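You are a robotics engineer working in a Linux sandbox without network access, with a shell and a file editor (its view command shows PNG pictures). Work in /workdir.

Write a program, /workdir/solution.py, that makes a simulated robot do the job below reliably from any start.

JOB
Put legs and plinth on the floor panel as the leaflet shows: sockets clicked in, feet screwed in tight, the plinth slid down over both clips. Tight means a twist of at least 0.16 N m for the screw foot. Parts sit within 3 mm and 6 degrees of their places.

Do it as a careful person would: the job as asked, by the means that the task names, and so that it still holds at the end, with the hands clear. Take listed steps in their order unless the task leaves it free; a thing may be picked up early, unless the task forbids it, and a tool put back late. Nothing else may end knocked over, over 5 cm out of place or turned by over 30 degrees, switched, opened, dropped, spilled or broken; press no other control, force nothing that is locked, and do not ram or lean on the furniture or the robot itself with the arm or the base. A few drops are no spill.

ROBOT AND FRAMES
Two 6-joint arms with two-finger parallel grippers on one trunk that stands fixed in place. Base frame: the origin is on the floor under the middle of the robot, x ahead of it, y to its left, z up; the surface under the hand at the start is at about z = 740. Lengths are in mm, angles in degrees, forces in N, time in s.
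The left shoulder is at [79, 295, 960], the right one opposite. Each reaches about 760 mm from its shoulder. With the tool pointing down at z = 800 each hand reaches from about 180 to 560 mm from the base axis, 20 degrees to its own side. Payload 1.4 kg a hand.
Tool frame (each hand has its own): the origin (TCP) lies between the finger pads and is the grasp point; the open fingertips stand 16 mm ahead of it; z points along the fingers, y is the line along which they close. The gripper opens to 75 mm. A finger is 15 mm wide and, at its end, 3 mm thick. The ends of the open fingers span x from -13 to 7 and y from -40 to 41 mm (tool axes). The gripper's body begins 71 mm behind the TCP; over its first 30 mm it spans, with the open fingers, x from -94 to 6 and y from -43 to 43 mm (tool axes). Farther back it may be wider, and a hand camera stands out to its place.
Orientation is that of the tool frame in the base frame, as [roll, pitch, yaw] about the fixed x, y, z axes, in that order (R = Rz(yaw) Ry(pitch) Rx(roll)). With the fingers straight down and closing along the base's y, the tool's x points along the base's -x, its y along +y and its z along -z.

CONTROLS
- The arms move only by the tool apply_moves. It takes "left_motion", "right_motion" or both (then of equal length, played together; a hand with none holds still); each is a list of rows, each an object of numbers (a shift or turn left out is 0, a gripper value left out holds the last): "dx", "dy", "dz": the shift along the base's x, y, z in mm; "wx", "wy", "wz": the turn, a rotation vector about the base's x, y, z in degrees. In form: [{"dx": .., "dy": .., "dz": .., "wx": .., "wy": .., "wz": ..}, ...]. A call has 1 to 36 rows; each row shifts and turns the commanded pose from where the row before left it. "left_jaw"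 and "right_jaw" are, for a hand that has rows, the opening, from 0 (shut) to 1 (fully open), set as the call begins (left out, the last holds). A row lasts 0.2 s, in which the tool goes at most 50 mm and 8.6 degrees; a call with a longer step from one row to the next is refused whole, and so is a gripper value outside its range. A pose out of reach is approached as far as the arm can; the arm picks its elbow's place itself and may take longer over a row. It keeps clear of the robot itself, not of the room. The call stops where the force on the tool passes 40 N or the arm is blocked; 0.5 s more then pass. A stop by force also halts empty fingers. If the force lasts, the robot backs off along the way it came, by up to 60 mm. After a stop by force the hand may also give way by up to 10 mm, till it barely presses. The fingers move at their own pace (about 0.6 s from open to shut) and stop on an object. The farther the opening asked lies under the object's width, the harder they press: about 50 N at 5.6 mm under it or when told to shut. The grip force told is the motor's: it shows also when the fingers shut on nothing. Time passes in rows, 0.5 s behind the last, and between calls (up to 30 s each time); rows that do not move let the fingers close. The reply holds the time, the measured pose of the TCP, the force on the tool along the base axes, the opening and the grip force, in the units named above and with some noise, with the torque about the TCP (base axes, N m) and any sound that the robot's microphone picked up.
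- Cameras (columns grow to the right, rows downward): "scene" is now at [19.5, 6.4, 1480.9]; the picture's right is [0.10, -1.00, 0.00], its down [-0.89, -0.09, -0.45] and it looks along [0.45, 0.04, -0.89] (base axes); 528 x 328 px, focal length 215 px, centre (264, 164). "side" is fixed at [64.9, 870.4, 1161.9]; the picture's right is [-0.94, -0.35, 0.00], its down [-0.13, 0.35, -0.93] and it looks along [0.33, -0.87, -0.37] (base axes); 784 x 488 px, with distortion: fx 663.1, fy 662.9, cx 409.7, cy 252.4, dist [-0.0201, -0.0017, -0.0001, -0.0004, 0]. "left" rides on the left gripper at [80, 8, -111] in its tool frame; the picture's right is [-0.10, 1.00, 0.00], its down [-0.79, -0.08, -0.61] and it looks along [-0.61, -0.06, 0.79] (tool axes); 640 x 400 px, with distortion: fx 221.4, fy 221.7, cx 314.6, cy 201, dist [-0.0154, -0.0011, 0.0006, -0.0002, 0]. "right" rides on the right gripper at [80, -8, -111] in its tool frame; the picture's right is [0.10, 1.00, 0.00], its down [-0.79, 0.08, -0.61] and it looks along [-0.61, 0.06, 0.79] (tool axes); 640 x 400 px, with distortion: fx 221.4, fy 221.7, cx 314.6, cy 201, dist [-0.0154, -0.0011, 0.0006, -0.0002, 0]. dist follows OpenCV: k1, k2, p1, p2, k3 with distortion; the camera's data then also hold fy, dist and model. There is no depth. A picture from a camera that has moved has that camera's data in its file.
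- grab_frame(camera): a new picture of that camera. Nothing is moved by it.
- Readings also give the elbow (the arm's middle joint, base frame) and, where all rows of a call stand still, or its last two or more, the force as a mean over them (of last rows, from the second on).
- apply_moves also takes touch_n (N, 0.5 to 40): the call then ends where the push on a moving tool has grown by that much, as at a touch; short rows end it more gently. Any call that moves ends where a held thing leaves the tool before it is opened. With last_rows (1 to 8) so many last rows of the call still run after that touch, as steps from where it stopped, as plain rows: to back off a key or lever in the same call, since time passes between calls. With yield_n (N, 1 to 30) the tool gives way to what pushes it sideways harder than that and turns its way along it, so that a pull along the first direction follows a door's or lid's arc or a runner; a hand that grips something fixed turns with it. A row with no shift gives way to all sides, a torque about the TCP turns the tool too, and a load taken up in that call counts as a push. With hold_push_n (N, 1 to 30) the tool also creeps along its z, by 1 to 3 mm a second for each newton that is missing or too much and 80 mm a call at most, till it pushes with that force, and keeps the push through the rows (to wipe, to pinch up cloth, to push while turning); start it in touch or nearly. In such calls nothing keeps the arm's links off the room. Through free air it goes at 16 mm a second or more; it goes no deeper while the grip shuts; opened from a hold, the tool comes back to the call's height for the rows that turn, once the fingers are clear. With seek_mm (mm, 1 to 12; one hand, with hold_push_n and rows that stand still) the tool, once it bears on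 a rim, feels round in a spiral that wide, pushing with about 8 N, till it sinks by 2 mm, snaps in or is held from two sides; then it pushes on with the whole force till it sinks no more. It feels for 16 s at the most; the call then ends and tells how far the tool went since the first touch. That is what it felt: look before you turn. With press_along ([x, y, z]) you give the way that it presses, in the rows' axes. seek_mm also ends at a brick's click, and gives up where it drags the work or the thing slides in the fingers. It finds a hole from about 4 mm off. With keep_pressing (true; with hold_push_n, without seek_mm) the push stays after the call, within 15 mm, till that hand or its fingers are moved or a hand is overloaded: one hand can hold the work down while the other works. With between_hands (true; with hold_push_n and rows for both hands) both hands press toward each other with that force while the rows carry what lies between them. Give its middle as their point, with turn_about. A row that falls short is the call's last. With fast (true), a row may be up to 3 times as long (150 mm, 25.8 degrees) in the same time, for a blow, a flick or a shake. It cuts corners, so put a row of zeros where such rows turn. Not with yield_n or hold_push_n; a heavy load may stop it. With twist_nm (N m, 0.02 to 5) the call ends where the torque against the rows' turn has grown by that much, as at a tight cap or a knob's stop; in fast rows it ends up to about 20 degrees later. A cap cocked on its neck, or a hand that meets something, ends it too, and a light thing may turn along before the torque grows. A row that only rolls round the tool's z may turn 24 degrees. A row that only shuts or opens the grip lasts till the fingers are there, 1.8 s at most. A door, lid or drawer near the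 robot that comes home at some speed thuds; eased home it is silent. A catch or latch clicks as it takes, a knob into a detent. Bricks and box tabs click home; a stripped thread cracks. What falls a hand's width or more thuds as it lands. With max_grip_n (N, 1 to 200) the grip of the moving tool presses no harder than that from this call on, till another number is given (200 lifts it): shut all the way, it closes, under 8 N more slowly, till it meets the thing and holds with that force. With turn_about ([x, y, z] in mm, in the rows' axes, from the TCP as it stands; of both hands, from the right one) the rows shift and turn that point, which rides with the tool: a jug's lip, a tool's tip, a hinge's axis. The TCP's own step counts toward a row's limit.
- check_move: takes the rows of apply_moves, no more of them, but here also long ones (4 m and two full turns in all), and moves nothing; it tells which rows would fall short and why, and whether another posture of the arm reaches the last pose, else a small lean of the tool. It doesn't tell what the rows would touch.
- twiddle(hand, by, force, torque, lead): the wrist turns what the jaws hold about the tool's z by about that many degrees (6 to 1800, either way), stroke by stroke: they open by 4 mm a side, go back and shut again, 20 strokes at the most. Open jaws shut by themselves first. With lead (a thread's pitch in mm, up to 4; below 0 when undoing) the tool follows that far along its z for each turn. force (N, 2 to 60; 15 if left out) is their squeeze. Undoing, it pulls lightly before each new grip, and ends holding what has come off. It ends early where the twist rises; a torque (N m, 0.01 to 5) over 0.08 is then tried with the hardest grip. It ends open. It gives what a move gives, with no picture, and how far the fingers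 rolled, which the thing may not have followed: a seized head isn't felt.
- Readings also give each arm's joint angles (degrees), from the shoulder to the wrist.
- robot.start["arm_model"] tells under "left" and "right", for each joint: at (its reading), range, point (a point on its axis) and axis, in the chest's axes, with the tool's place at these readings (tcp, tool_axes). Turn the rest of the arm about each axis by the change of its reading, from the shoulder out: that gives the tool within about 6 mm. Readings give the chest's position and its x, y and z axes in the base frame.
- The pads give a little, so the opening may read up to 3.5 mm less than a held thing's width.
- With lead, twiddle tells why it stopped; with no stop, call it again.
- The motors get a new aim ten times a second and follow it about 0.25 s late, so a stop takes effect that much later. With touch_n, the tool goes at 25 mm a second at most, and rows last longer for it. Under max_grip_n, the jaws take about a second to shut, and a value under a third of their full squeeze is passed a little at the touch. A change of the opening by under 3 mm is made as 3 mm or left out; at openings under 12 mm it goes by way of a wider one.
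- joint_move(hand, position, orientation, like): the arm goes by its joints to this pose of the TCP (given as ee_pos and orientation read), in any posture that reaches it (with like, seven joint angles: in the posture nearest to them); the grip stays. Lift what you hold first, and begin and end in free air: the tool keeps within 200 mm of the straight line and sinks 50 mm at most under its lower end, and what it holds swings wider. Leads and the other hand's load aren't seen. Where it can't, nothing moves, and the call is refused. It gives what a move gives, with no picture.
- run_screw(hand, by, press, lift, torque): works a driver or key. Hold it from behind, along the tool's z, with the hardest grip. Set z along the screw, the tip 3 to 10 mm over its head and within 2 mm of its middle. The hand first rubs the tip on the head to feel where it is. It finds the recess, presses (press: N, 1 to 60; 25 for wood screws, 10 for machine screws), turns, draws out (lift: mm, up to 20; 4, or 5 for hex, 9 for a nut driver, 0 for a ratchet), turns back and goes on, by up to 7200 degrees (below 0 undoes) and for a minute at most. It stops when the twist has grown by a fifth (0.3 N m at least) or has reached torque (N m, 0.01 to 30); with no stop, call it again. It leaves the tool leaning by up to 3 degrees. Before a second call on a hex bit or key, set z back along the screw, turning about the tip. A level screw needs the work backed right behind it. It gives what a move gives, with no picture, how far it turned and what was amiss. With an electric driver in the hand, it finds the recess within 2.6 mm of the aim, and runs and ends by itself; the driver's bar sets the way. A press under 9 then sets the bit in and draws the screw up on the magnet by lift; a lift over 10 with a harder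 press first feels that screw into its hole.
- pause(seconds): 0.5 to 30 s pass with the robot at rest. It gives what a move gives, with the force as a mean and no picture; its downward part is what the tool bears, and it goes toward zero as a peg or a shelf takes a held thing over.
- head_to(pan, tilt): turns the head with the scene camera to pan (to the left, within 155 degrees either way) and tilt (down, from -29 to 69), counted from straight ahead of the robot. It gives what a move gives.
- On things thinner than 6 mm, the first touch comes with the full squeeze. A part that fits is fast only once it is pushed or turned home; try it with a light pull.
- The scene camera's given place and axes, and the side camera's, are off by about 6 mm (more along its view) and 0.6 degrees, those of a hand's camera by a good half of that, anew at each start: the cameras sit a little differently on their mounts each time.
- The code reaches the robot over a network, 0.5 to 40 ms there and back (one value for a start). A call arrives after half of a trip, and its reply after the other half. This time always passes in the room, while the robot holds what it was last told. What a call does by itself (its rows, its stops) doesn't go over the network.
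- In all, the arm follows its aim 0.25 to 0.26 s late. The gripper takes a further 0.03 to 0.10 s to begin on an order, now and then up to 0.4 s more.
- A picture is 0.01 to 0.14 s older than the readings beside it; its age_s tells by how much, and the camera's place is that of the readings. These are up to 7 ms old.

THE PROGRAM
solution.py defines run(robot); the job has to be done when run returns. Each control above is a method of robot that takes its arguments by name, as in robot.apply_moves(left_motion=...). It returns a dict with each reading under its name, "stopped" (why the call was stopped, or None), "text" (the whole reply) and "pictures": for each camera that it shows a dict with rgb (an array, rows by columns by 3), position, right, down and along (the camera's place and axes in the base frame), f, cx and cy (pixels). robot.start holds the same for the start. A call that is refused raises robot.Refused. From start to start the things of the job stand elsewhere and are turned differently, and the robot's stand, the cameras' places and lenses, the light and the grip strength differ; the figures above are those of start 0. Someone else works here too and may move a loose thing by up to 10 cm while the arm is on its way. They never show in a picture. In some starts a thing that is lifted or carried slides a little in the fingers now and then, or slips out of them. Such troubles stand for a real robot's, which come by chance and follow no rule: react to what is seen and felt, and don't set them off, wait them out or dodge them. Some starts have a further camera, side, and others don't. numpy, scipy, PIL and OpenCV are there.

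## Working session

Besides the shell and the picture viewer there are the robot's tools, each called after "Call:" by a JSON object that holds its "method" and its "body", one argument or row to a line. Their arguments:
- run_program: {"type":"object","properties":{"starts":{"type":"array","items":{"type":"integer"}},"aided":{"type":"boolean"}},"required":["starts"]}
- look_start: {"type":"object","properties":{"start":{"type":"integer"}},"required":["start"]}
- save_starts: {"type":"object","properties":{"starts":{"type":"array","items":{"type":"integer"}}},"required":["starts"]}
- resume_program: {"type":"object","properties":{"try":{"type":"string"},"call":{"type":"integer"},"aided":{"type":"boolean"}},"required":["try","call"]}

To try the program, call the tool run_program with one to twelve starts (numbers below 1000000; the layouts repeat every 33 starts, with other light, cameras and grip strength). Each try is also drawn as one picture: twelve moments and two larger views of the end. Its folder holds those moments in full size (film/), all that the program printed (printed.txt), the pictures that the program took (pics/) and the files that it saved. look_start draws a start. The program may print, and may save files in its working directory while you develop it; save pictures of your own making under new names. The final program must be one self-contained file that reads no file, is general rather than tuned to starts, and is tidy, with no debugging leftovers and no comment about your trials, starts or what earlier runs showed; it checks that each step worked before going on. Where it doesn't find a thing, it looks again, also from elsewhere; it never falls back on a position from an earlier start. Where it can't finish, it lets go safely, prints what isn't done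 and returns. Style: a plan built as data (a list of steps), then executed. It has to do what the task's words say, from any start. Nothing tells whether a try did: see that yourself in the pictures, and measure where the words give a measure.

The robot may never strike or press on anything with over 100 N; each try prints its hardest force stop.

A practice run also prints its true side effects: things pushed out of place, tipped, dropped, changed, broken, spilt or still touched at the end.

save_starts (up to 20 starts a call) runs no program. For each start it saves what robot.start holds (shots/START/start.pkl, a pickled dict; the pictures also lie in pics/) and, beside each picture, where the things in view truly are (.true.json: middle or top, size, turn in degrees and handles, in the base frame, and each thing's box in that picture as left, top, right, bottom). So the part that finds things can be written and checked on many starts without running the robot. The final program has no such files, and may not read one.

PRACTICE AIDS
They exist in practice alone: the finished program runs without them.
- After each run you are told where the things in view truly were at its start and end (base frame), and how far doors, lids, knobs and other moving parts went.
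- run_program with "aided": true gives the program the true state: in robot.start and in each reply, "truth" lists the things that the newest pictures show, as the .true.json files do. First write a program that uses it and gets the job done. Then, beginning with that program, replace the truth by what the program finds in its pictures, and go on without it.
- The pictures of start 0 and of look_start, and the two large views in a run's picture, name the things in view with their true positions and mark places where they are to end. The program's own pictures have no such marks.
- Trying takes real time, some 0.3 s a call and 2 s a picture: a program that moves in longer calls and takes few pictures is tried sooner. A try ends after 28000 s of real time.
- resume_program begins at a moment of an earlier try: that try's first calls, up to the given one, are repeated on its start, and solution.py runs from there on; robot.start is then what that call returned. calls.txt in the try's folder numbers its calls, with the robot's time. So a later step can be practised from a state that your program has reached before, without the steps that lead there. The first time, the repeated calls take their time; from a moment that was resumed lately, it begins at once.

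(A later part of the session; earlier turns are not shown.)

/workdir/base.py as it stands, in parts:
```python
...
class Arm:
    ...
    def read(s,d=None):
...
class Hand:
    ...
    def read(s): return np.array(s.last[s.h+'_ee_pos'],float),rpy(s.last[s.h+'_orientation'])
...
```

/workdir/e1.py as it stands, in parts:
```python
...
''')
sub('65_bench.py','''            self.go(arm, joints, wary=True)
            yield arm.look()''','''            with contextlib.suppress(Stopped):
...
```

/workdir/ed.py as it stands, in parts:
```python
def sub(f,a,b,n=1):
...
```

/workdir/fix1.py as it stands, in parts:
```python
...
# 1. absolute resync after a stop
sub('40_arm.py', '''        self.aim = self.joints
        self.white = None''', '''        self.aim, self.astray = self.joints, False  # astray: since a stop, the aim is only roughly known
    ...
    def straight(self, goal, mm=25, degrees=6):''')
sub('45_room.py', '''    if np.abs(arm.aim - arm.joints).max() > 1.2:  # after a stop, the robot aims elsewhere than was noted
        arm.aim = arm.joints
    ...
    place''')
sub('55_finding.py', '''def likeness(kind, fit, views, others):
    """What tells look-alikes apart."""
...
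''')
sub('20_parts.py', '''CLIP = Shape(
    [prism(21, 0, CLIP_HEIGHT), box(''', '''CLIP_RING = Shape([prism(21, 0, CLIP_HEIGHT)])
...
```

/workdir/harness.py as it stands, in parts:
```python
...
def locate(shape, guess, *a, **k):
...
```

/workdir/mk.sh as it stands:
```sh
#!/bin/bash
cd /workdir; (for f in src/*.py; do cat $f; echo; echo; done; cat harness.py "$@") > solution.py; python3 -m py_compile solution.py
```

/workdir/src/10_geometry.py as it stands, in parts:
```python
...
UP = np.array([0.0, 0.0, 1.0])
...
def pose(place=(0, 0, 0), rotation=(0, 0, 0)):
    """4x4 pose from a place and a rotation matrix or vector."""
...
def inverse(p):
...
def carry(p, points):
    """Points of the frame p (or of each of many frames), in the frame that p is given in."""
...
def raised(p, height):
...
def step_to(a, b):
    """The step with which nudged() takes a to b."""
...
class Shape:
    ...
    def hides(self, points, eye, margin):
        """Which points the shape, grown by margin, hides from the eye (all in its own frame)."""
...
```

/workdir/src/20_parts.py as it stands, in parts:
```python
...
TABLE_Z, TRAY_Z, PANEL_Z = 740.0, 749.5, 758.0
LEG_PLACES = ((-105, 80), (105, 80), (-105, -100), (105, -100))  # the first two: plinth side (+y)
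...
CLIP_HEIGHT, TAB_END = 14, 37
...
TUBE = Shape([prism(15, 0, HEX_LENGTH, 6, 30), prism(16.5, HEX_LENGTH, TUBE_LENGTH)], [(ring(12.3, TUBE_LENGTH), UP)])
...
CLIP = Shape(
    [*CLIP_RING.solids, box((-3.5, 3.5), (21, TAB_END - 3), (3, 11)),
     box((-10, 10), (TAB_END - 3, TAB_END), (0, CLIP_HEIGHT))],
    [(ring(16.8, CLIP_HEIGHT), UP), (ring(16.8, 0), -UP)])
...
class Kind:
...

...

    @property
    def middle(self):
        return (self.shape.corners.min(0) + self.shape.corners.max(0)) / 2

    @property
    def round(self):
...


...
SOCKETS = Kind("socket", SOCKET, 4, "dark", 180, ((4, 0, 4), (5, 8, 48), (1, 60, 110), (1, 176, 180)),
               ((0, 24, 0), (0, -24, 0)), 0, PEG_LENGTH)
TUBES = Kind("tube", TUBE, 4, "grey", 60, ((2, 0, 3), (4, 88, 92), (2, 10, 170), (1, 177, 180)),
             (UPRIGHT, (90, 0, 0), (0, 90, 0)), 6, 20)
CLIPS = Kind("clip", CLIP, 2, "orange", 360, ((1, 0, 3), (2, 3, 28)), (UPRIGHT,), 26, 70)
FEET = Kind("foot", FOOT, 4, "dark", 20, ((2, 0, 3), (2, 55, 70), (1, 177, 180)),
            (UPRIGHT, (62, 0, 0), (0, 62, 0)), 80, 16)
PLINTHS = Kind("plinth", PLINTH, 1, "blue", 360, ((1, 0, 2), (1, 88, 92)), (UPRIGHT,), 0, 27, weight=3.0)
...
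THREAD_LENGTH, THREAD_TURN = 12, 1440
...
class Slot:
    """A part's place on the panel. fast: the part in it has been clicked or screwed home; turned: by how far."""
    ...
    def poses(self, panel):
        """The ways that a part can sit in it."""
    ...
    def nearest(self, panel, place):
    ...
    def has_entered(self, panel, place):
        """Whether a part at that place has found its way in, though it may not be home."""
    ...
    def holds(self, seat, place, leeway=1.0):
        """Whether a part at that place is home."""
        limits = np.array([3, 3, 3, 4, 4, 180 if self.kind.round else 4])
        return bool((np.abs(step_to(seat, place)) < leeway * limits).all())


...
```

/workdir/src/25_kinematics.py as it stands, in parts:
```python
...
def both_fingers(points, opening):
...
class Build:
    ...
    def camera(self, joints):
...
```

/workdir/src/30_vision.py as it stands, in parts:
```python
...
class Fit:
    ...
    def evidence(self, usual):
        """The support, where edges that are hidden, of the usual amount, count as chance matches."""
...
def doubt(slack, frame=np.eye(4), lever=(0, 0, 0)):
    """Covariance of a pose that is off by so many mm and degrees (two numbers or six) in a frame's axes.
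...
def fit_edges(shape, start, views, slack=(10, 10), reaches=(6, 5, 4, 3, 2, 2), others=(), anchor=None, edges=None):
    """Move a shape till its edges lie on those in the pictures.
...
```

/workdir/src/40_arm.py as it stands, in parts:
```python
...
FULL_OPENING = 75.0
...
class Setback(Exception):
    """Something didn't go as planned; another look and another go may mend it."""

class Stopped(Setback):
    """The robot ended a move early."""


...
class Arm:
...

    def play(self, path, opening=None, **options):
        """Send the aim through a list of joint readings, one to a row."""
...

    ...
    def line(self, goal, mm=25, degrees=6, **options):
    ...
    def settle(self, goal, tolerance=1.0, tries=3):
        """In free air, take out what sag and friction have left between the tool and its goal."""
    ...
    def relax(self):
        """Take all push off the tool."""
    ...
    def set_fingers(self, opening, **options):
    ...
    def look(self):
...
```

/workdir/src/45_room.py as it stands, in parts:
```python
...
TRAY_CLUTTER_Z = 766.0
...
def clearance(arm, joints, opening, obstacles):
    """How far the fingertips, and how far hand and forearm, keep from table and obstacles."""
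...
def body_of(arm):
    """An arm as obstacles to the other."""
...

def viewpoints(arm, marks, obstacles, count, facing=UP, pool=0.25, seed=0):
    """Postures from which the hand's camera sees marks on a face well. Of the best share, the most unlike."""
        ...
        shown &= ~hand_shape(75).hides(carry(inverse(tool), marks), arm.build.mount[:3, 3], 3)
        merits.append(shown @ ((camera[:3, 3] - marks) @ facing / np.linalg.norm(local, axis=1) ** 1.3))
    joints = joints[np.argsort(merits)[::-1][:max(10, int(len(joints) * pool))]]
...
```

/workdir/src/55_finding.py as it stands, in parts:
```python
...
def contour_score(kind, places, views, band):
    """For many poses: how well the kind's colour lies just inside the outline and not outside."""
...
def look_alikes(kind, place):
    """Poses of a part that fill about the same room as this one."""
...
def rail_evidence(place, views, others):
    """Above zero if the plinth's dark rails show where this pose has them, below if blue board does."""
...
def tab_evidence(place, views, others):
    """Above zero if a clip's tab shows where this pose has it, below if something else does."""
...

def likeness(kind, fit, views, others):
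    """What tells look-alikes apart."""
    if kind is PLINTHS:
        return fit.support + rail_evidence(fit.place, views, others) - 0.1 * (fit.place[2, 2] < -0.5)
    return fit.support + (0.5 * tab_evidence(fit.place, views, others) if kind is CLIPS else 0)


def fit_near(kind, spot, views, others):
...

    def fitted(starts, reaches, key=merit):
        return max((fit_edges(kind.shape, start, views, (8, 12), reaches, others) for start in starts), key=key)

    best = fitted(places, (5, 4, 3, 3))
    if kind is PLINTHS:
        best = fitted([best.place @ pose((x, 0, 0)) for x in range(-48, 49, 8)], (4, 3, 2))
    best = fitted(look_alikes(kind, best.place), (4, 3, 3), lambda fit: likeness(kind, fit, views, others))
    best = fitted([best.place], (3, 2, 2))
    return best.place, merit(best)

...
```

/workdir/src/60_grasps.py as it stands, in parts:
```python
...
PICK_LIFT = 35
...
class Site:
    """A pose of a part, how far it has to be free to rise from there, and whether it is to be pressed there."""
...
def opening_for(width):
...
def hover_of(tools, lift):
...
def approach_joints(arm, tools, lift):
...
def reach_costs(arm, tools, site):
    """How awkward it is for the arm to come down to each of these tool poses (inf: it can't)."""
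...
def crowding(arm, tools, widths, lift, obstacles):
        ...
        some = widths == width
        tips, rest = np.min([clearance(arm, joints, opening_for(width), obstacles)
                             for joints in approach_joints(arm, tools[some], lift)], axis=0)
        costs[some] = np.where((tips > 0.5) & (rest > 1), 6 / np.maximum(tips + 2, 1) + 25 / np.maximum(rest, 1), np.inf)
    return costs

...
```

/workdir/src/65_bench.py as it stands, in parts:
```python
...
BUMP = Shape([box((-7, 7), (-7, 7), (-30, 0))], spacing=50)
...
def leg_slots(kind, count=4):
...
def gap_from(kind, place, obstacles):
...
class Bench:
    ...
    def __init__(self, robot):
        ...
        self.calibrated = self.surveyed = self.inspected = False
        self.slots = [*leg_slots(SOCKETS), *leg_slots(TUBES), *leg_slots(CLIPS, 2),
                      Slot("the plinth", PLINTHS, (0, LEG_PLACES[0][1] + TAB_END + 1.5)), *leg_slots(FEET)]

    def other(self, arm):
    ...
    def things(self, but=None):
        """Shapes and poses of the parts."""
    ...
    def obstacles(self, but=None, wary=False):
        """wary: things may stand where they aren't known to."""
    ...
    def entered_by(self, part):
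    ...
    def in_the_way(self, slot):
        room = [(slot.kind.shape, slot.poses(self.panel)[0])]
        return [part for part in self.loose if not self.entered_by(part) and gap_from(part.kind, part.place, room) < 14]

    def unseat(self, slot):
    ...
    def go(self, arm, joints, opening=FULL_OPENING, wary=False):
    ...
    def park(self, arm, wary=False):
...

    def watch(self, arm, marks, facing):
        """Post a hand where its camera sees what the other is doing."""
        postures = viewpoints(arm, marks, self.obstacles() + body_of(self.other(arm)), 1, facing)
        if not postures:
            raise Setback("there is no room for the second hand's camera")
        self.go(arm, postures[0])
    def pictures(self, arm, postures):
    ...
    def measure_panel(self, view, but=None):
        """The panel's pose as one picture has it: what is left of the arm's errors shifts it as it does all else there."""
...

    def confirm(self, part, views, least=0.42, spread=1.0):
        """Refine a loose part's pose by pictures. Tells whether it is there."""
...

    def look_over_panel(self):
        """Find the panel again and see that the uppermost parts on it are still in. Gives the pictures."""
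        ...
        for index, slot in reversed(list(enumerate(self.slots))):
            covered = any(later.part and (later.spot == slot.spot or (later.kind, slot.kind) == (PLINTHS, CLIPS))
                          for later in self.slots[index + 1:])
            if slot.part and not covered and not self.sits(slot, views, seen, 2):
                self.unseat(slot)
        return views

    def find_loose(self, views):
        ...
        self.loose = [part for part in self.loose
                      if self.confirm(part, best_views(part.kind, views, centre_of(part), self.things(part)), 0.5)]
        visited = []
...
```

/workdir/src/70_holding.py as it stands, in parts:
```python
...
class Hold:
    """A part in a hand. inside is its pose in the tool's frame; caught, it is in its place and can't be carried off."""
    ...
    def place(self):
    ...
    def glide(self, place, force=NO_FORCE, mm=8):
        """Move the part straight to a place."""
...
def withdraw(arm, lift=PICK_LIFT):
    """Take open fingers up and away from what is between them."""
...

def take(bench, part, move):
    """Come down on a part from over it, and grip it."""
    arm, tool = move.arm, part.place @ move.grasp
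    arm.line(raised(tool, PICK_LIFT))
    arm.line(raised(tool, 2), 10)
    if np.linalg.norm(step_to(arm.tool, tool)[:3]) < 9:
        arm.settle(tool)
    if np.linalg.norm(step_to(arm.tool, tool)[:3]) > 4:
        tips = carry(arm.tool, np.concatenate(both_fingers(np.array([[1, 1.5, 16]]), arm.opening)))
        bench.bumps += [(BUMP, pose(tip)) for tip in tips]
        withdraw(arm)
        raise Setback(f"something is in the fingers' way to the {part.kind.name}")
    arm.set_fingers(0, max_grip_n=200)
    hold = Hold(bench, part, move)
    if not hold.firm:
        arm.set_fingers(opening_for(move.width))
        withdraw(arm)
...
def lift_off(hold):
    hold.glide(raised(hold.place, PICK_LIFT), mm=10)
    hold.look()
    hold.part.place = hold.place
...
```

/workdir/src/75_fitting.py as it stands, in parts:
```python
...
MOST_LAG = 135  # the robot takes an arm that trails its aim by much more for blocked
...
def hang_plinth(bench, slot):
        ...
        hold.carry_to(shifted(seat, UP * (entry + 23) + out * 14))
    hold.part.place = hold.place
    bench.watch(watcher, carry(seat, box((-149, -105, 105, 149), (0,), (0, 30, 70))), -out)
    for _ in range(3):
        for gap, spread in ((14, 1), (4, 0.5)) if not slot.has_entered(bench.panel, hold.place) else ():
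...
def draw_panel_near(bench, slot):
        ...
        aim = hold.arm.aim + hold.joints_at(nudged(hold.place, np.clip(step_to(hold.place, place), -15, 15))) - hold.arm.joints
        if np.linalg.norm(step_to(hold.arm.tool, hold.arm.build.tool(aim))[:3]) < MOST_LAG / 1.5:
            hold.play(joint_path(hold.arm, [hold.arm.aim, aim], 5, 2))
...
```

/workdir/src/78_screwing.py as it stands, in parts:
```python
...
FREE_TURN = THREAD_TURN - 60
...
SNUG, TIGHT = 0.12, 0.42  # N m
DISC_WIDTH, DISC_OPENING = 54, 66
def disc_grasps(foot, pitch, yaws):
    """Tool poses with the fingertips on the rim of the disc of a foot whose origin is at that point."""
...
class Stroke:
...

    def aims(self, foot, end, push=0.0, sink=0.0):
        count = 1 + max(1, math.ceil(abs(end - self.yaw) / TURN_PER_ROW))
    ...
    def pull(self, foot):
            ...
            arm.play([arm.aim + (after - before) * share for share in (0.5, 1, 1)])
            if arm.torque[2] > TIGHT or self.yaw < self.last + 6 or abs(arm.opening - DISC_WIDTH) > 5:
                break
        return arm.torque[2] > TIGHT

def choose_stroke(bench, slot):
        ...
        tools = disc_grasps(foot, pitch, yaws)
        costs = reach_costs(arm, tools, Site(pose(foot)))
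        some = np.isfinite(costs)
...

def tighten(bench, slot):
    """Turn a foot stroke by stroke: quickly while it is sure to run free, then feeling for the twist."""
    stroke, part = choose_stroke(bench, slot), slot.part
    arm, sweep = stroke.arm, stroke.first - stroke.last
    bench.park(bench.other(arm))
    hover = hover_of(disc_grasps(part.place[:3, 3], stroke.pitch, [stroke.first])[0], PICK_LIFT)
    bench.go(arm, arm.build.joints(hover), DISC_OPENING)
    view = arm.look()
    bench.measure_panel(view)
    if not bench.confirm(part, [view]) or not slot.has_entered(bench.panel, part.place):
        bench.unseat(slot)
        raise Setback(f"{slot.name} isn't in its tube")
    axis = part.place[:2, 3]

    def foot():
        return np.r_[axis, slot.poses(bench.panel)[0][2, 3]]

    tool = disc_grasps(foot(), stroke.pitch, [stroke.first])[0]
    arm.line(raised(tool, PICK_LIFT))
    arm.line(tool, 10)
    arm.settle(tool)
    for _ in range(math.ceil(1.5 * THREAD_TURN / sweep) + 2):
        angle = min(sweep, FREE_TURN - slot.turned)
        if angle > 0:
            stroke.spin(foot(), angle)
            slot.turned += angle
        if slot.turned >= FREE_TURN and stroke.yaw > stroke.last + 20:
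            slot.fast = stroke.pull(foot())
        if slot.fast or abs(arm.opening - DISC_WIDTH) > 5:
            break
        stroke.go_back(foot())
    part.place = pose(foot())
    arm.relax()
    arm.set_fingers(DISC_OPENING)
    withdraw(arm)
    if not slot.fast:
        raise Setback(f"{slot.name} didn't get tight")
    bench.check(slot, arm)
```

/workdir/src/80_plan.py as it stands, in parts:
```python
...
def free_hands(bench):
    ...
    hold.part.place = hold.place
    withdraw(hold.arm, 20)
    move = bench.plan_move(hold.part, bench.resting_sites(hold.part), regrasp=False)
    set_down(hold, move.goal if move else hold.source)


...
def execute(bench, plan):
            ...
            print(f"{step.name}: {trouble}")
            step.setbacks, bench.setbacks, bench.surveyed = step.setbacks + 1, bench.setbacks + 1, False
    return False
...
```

```bash
cd /workdir; cat > fix2.py <<'EOF'
from ed import sub
sub('55_finding.py', '''def likeness(kind, fit, views, others):
    """What tells look-alikes apart."""
    if kind is PLINTHS:
        return fit.support + rail_evidence(fit.place, views, others) - 0.1 * (fit.place[2, 2] < -0.5)
    return fit.support + (0.5 * tab_evidence(fit.place, views, others) if kind is CLIPS else 0)
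''', '''def likeliest(kind, fits, views, others, favour=0.0):
    """The best of some fits of look-alikes, with a favour to the first."""
    usual = max(30, *(fit.seen for fit in fits))

    def merit(fit):
        value = fit.evidence(usual) + favour * (fit is fits[0])
        if kind is PLINTHS:
            value += rail_evidence(fit.place, views, others) - 0.1 * (fit.place[2, 2] < -0.5)
        return value + (0.5 * tab_evidence(fit.place, views, others) if kind is CLIPS else 0)

    return max(fits, key=merit)
''')
sub('55_finding.py', '''    def fitted(starts, reaches, key=merit):
        return max((fit_edges(kind.shape, start, views, (8, 12), reaches, others) for start in starts), key=key)

    best = fitted(places, (5, 4, 3, 3))
    if kind is PLINTHS:
        best = fitted([best.place @ pose((x, 0, 0)) for x in range(-48, 49, 8)], (4, 3, 2))
    best = fitted(look_alikes(kind, best.place), (4, 3, 3), lambda fit: likeness(kind, fit, views, others))
    best = fitted([best.place], (3, 2, 2))
''', '''    def fitted(starts, reaches):
        return [fit_edges(kind.shape, start, views, (8, 12), reaches, others) for start in starts]

    best = max(fitted(places, (5, 4, 3, 3)), key=merit)
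    if kind is PLINTHS:
        best = max(fitted([best.place @ pose((x, 0, 0)) for x in range(-48, 49, 8)], (4, 3, 2)), key=merit)
    best = likeliest(kind, fitted(look_alikes(kind, best.place), (4, 3, 3)), views, others)
    best, = fitted([best.place], (3, 2, 2))
''')
sub('40_arm.py', '''class Stopped(Setback):''', '''class Flaw(Setback):
    """A part is seen to sit wrongly; all else is as it was."""


class Stopped(Setback):''')
sub('45_room.py', '''facing=UP, pool=0.25, seed=0):''', '''facing=UP, pool=0.25, seed=0, screens=()):''')
sub('45_room.py', '''        merits.append(shown @''', '''        for shape, place in screens:
            shown &= ~shape.hides(carry(inverse(place), marks), carry(inverse(place), camera[:3, 3]), 3)
        merits.append(shown @''')
sub('20_parts.py', '''        limits = np.array([3, 3, 3, 4, 4, 180 if self.kind.round else 4])
        return bool((np.abs(step_to(seat, place)) < leeway * limits).all())''', '''        limits = np.array([3, 3, 3, 4, 4, 180 if self.kind.round else 3 if self.kind is CLIPS else 4])
        step = step_to(seat, place)
        step[2] = max(step[2], step[2] / 2)
        return bool((np.abs(step) < leeway * limits).all())''')
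sub('65_bench.py', '''        return [part for part in self.loose if not self.entered_by(part) and gap_from(part.kind, part.place, room) < 14]''',
 '''        others = [part for part in self.loose if slot not in self.entered_by(part)]
        return [part for part in others if gap_from(part.kind, part.place, room) < 14]''')
sub('65_bench.py', '''    def watch(self, arm, marks, facing):
        """Post a hand where its camera sees what the other is doing."""
        postures = viewpoints(arm, marks, self.obstacles() + body_of(self.other(arm)), 1, facing)
        if not postures:
            raise Setback("there is no room for the second hand's camera")''', '''    def watch(self, arm, marks, facing, screens=()):
        """Post a hand where its camera sees marks past the screens."""
        postures = viewpoints(arm, marks, self.obstacles() + body_of(self.other(arm)), 1, facing, screens=screens)
        if not postures:
            raise Setback(f"there is no room for the {arm.name} hand's camera")''')
s = open('src/65_bench.py').read()
a, b = s.index('    def confirm('), s.index('    def look_over_panel(')
s = s[:a] + '''    def best_fit(self, part, guesses, views, slack):
        kind, others = part.kind, self.things(part)
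        fits = [locate(kind.shape, guess, views, doubt(slack, guess), others, 60 // (1 + len(guesses))) for guess in guesses]
        return likeliest(kind, fits, views, others, 0.2 if kind is PLINTHS else 0.03)

    def confirm(self, part, views, least=0.47, spread=1.0):
        """Refine a loose part's pose by pictures. Tells whether it is there."""
        kind, guesses = part.kind, look_alikes(part.kind, part.place)
        slack = (4, 4, 2.5, 1, 1, 2) if kind is PLINTHS else (4, 4, 2.5, 3, 3, 20 if kind is TUBES else 6)
        if self.entered_by(part):
            height = part.place[2, 3] - PANEL_Z - kind.seat
            heights = np.arange(-THREAD_LENGTH * (kind is FEET), max(height, 1), 6)
            guesses = guesses[:None if kind is CLIPS else 1] + [raised(part.place, other - height) for other in heights]
        fit = self.best_fit(part, guesses, views, spread * np.array(slack))
        colour = np.clip(contour_score(kind, fit.place[None], views, 2.5)[0], 0, 0.5)
        there = fit.support + 0.3 * colour > least and fit.seen > 15
        if there:
            part.place = fit.place
        return there

    def sits(self, slot, views, panel, leeway, unseen=False):
        """Whether the pictures show the slot's part in its place. unseen: the answer if it is hidden in them."""
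        kind, seat = slot.kind, slot.nearest(panel, slot.part.place)
        slack = (2, 2, 2, 0.7, 0.7, 0.7) if kind is PLINTHS else (2.5, 2.5, 3.5, 2, 2, 4)
        fit = self.best_fit(slot.part, look_alikes(kind, seat) if kind is CLIPS else [seat], views, slack)
        return unseen if fit.seen < 20 else fit.support > 0.33 / leeway and slot.holds(seat, fit.place, leeway)

    def check(self, slot, arm):
        """See that a part which has been let go sits as it should."""
        part = slot.part
        if slot.kind is CLIPS:
            tubes = [(TUBE, other.place) for other in self.parts if other.kind is TUBES]
            self.watch(arm, carry(part.place, np.concatenate(CLIP.solids[1:])), UP, tubes)
        view = arm.look()
        leeway = 1 + 0.5 * (slot.kind is FEET) + slot.fast + 0.25 * slot.doubts
        if not self.sits(slot, [view], self.measure_panel(view, part), leeway, unseen=slot.fast):
            slot.doubts += 1
            self.unseat(slot)
            raise (Flaw if self.confirm(part, [view]) else Setback)(f"{slot.name} doesn't sit as it should")
        part.place = slot.nearest(self.panel, part.place)

''' + s[b:]
open('src/65_bench.py', 'w').write(s)
sub('65_bench.py', '''            covered = any(later.part and (later.spot == slot.spot or (later.kind, slot.kind) == (PLINTHS, CLIPS))
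                          for later in self.slots[index + 1:])
            if slot.part and not covered and not self.sits(slot, views, seen, 2):
                self.unseat(slot)
''', '''            upper = [later for later in self.slots[index + 1:] if later.part and later.spot == slot.spot]
            hung = slot.kind is CLIPS and self.plinth_slot.part
            if slot.done and not upper and not self.sits(slot, views, seen, 6 if hung else 2, unseen=True):
                for undone in (slot, self.plinth_slot) if hung else (slot,):
                    self.unseat(undone)
''')
sub('65_bench.py', '''        self.slots = [*leg_slots(SOCKETS), *leg_slots(TUBES), *leg_slots(CLIPS, 2),
                      Slot("the plinth", PLINTHS, (0, LEG_PLACES[0][1] + TAB_END + 1.5)), *leg_slots(FEET)]''',
'''        self.plinth_slot = Slot("the plinth", PLINTHS, (0, LEG_PLACES[0][1] + TAB_END + 1.5))
        self.slots = [*leg_slots(SOCKETS), *leg_slots(TUBES), *leg_slots(CLIPS, 2), self.plinth_slot, *leg_slots(FEET)]''')
sub('65_bench.py', '''self.things(part)), 0.5)]''', '''self.things(part)), 0.56)]''')
# crowding with shut fingers
sub('60_grasps.py', '''        tips, rest = np.min([clearance(arm, joints, opening_for(width), obstacles)
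                             for joints in approach_joints(arm, tools[some], lift)], axis=0)
''', '''        stages = approach_joints(arm, tools[some], lift)
        tips, rest = np.min([clearance(arm, stages[0], width, obstacles),
                             *(clearance(arm, joints, opening_for(width), obstacles) for joints in stages)], axis=0)
''')
# descend / take
sub('70_holding.py', '''def take(bench, part, move):
    """Come down on a part from over it, and grip it."""
    arm, tool = move.arm, part.place @ move.grasp
    arm.line(raised(tool, PICK_LIFT))
    arm.line(raised(tool, 2), 10)
    if np.linalg.norm(step_to(arm.tool, tool)[:3]) < 9:
        arm.settle(tool)
    if np.linalg.norm(step_to(arm.tool, tool)[:3]) > 4:
        tips = carry(arm.tool, np.concatenate(both_fingers(np.array([[1, 1.5, 16]]), arm.opening)))
        bench.bumps += [(BUMP, pose(tip)) for tip in tips]
        withdraw(arm)
        raise Setback(f"something is in the fingers' way to the {part.kind.name}")
    arm.set_fingers(0, max_grip_n=200)
    hold = Hold(bench, part, move)
    if not hold.firm:
''', '''def come_down(bench, arm, tool):
    """Lower open fingers to a tool pose from over it."""
    arm.line(raised(tool, PICK_LIFT))
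    arm.line(raised(tool, 2), 10)
    if arm.distance_to(tool) < 9:
        arm.settle(tool)
    if arm.distance_to(tool) > 4:
        tips = carry(arm.tool, np.concatenate(both_fingers(np.array([[1, 1.5, 16]]), arm.opening)))
        bench.bumps += [(BUMP, pose(tip)) for tip in tips if tip[2] < TRAY_CLUTTER_Z + 5]
        withdraw(arm)
        raise Setback("something is in the fingers' way")


def take(bench, part, move):
    """Come down on a part from over it, and grip it."""
    arm, tool = move.arm, part.place @ move.grasp
    come_down(bench, arm, tool)
    arm.set_fingers(0, max_grip_n=200)
    hold = Hold(bench, part, move)
    if not hold.firm or arm.distance_to(tool) > 7:
''')
sub('40_arm.py', '''    def play(self, path, opening=None, **options):''', '''    def distance_to(self, tool):
        return np.linalg.norm(tool[:3, 3] - self.tool[:3, 3])

    def play(self, path, opening=None, **options):''')
sub('75_fitting.py', '''        if np.linalg.norm(step_to(hold.arm.tool, hold.arm.build.tool(aim))[:3]) < MOST_LAG / 1.5:''', '''        if hold.arm.distance_to(hold.arm.build.tool(aim)) < MOST_LAG / 1.5:''')
sub('70_holding.py', '''    hold.glide(raised(hold.place, PICK_LIFT), mm=10)
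''', '''    entries = [slot.kind.entry + 15 for slot in hold.bench.entered_by(hold.part)]
    hold.glide(raised(hold.place, max([PICK_LIFT, *entries])), mm=10)
''')
sub('80_plan.py', '''    withdraw(hold.arm, 20)
    move =''', '''    withdraw(hold.arm, 20)
    hold.part.place = hold.place
    bench.park(bench.other(hold.arm))
    move =''')
sub('80_plan.py', '''    hold.part.place = hold.place
    withdraw(hold.arm, 20)
''', '''    withdraw(hold.arm, 20)
''')
sub('80_plan.py', '''step.setbacks + 1, bench.setbacks + 1, False''', '''step.setbacks + 1, bench.setbacks + 1, isinstance(trouble, Flaw)''')
# tighten
s = open('src/78_screwing.py').read()
a = s.index('def tighten(')
s = s[:a] + '''def tighten(bench, slot):
    """Turn a foot stroke by stroke: quickly while it is sure to run free, then feeling for the twist."""
    stroke, part = choose_stroke(bench, slot), slot.part
    arm, sweep = stroke.arm, stroke.first - stroke.last
    bench.park(bench.other(arm))
    bench.go(arm, arm.build.joints(hover_of(disc_grasps(part.place[:3, 3], stroke.pitch, [stroke.first])[0], PICK_LIFT)))
    view = arm.look()
    bench.measure_panel(view)
    if not bench.confirm(part, [view]) or not slot.has_entered(bench.panel, part.place):
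        bench.unseat(slot)
        raise Setback(f"{slot.name} isn't in its tube")

    def foot():
        return np.r_[part.place[:2, 3], slot.poses(bench.panel)[0][2, 3]]

    if abs(foot()[2] - part.place[2, 3]) > 4:
        slot.turned = np.clip(slot.turned + (foot()[2] - part.place[2, 3]) * THREAD_TURN / THREAD_LENGTH, 0, THREAD_TURN)
    come_down(bench, arm, disc_grasps(foot(), stroke.pitch, [stroke.first])[0])
    arm.set_fingers(DISC_OPENING)
    for _ in range(math.ceil(1.5 * THREAD_TURN / sweep) + 2):
        angle = min(sweep, FREE_TURN - slot.turned)
        if angle > 0:
            stroke.spin(foot(), angle)
            slot.turned += angle * stroke.gripping
        if slot.turned >= FREE_TURN and stroke.yaw > stroke.last + 20:
            slot.fast = stroke.pull(foot())
        if slot.fast or not stroke.gripping:
            break
        stroke.go_back(foot())
    part.place = pose(foot())
    arm.relax()
    arm.set_fingers(FULL_OPENING)
    withdraw(arm)
    if not slot.fast:
        raise Setback(f"{slot.name} didn't get tight")
    bench.check(slot, arm)
'''
open('src/78_screwing.py', 'w').write(s)
sub('78_screwing.py', '''    def aims(self''', '''    @property
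    def gripping(self):
        return abs(self.arm.opening - DISC_WIDTH) < 5

    def aims(self''')
sub('78_screwing.py', ''' or abs(arm.opening - DISC_WIDTH) > 5:
                break
        return arm.torque[2] > TIGHT''', ''' or not self.gripping:
                break
        return arm.torque[2] > TIGHT and self.gripping''')
sub('78_screwing.py', '''        costs = reach_costs(arm, tools, Site(pose(foot)))''', '''        costs = reach_costs(arm, tools, Site(pose(foot), PICK_LIFT + THREAD_LENGTH))''')
EOF
python3 fix2.py; python3 lint.py; grep -n "likeness" src/*.py harness.py; ./lg.sh 4 | awk '/== screw foot 1/,0' | cut -c1-170 | head -60
```

```text
unused []
long lines 3 lines 2224
== screw foot 1 tight #584 t=1099.1 real=2038
tighten( foot 1 ) #584
 choose_stroke #584 Stroke(left 10 70 -130)
 confirm #588 True foot<[471.1 108.5 837.7] y-70 t1> P0.69/290[2 1 -2 0 0 0] 0.74/95[0 -1 0 0 1 0] TRUE d[-14 5 -0] y-37 t0
 spin #594 o0.0 F[-1.3 -1.1 5.7] T-0.03 (22s)
SETBACK foot 1 didn't get tight
== find the panel and the parts #598 t=1127.8 real=2100
free_hands( ) #598
sits #614 True foot 1 P0.77/890[2 -2 0 0 0 0] 0.63/278[-1 1 1 0 1 0] TRUE d[-12 4 -2] y-102 t0
sits #614 True the plinth 0.66/976[-1 1 -1 0 -1 0] TRUE d[-10 4 -0] y89 t0
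sits #614 True tube 4 0.63/380[0 1 0 1 0 1] TRUE d[-13 5 -0] y30 t0
sits #614 True tube 3 0.56/416[0 -1 0 0 0 0] TRUE d[-13 5 -1] y90 t0
confirm #640 True foot<[353.3 -204.7 747] y-180 t1> 0.65/383[2 0 -1 -1 0 0] TRUE d[-10 5 -2] y17 t0
confirm #640 True foot<[307.6 -304.7 747.6] y134 t2> 0.65/300[0 1 -1 1 0 0] TRUE d[-10 5 -2] y-90 t0
confirm #640 True foot<[467.5 -286.5 748] y70 t2> 0.68/345[-1 0 0 0 0 -1] TRUE d[-11 5 -1] y-90 t0
survey #640 panel <[392.6 2.5 758] y-90 t0> missing []
      foot<[353.3 -204.7 747] y-180 t1>
      foot<[307.6 -304.7 747.6] y134 t2>
      foot<[467.5 -286.5 748] y70 t2> (64s)
== screw foot 1 tight #640 t=1208.2 real=2164
tighten( foot 1 ) #640
 choose_stroke #640 Stroke(left 10 70 -130)
 confirm #643 True foot<[472 110.7 837.8] y1 t1> P0.69/292[-1 3 -1 0 0 0] 0.74/96[1 1 1 0 1 0] TRUE d[-13 8 -0] y-102 t0
 spin #649 o0.0 F[-1.7 -0.4 4.3] T-0.01 (21s)
SETBACK foot 1 didn't get tight
== find the panel and the parts #653 t=1234.6 real=2226
free_hands( ) #653
sits #668 True foot 1 P0.77/857[1 -3 0 0 0 0] 0.53/300[0 -1 2 0 0 0] TRUE d[-12 5 -3] y-162 t0
sits #668 True the plinth 0.68/892[-1 0 -1 0 -1 -1] TRUE d[-11 5 -1] y89 t0
sits #668 True tube 4 0.65/230[0 -1 -1 0 0 0] TRUE d[-13 5 0] y30 t0
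sits #668 True tube 3 0.59/522[0 -1 0 0 0 0] TRUE d[-14 5 -0] y90 t0
confirm #693 True foot<[354.2 -205.5 747] y-180 t1> 0.65/335[1 -1 0 0 -1 0] TRUE d[-10 4 -2] y17 t0
confirm #693 True foot<[307 -305.4 747.9] y134 t3> 0.68/357[-1 -1 0 0 2 0] TRUE d[-10 4 -2] y-90 t0
confirm #693 True foot<[467.7 -286.6 748.1] y71 t2> 0.62/348[0 0 0 0 0 1] TRUE d[-11 5 -1] y-90 t0
survey #693 panel <[392.2 3.1 758] y-90 t0> missing []
      foot<[354.2 -205.5 747] y-180 t1>
      foot<[307 -305.4 747.9] y134 t3>
      foot<[467.7 -286.6 748.1] y71 t2> (58s)
== screw foot 1 tight #693 t=1308.2 real=2284
tighten( foot 1 ) #693
 choose_stroke #693 Stroke(left 10 70 -130)
 confirm #696 True foot<[472.1 109.2 836.2] y-0 t0> P0.69/286[-1 2 -2 0 0 0] 0.76/95[0 0 2 0 0 0] 0.72/94[0 1 6 1 0 0] TRUE d[-13 6 -1] y-162 t0
 spin #701 o53.3 F[-0.1 -0.4 -0.1] T0.04 (19s)
 spin #703 o53.8 F[0 -1 -0.8] T0.07 (18s)
 spin #705 o53.6 F[-2.6 1.5 -2] T0.05 (20s)
 spin #707 o53.3 F[-0.3 0.2 0.8] T0.00 (22s)
 spin #709 o53.1 F[-2.1 1.1 -0.3] T0.05 (20s)
 pull #712 False yaw -134 F[1.1 1.5 0.1] T0.04 (16s)
 pull #731 False yaw -134 F[-0.7 -0.8 -0.2] T0.05 (96s)
 pull #747 True yaw -55 F[-0.4 -1.1 1.6] T0.44 (87s)
 sits #752 True foot 1 P0.67/601[2 -2 -2 0 0 0] 0.66/92[-1 0 0 1 0 0] TRUE d[-12 4 -2] y-37 t0
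== put in foot 2 #752 t=1419.1 real=2667
put_in( foot 2 ) #752
 plan_move #752 Move(3.5 right w54 at goal [3 -20 20] <[473 -102.1 838] y170 t0> last)
 plan_move #752 Move(4.0 right w54 at goal [2 -10 20] <[473 -102.1 838] y170 t0> last)
 plan_move #752 Move(3.5 right w54 at goal [7 -24 30] <[473 -102.1 838] y90 t0> last)
 choose_part #752 foot<[467.7 -286.6 748.1] y71 t2> Move(3.5 right w54 at goal [7 -24 30] <[473 -102.1 838] y90 t0> last)
 confirm #756 True foot<[470.6 -284.9 747] y71 t1> 0.69/104[3 2 -1 0 -1 0] TRUE d[-8 7 -2] y-90 t0
 take #762 o52.2 e[-0.2 -0.8 -0.5 0 0.1 -0] tool [3 -25 11]
 lift_off #764 0.67/103[2 0 0 0 -1 1] TRUE d[-6 7 -1] y-90 t0
```

```bash
cd /workdir; ./mk.sh; rm -rf runs/029_* ; df -h /workdir | tail -1
```

```text
/dev/vda        252G  3.2G   78G   4% /
```

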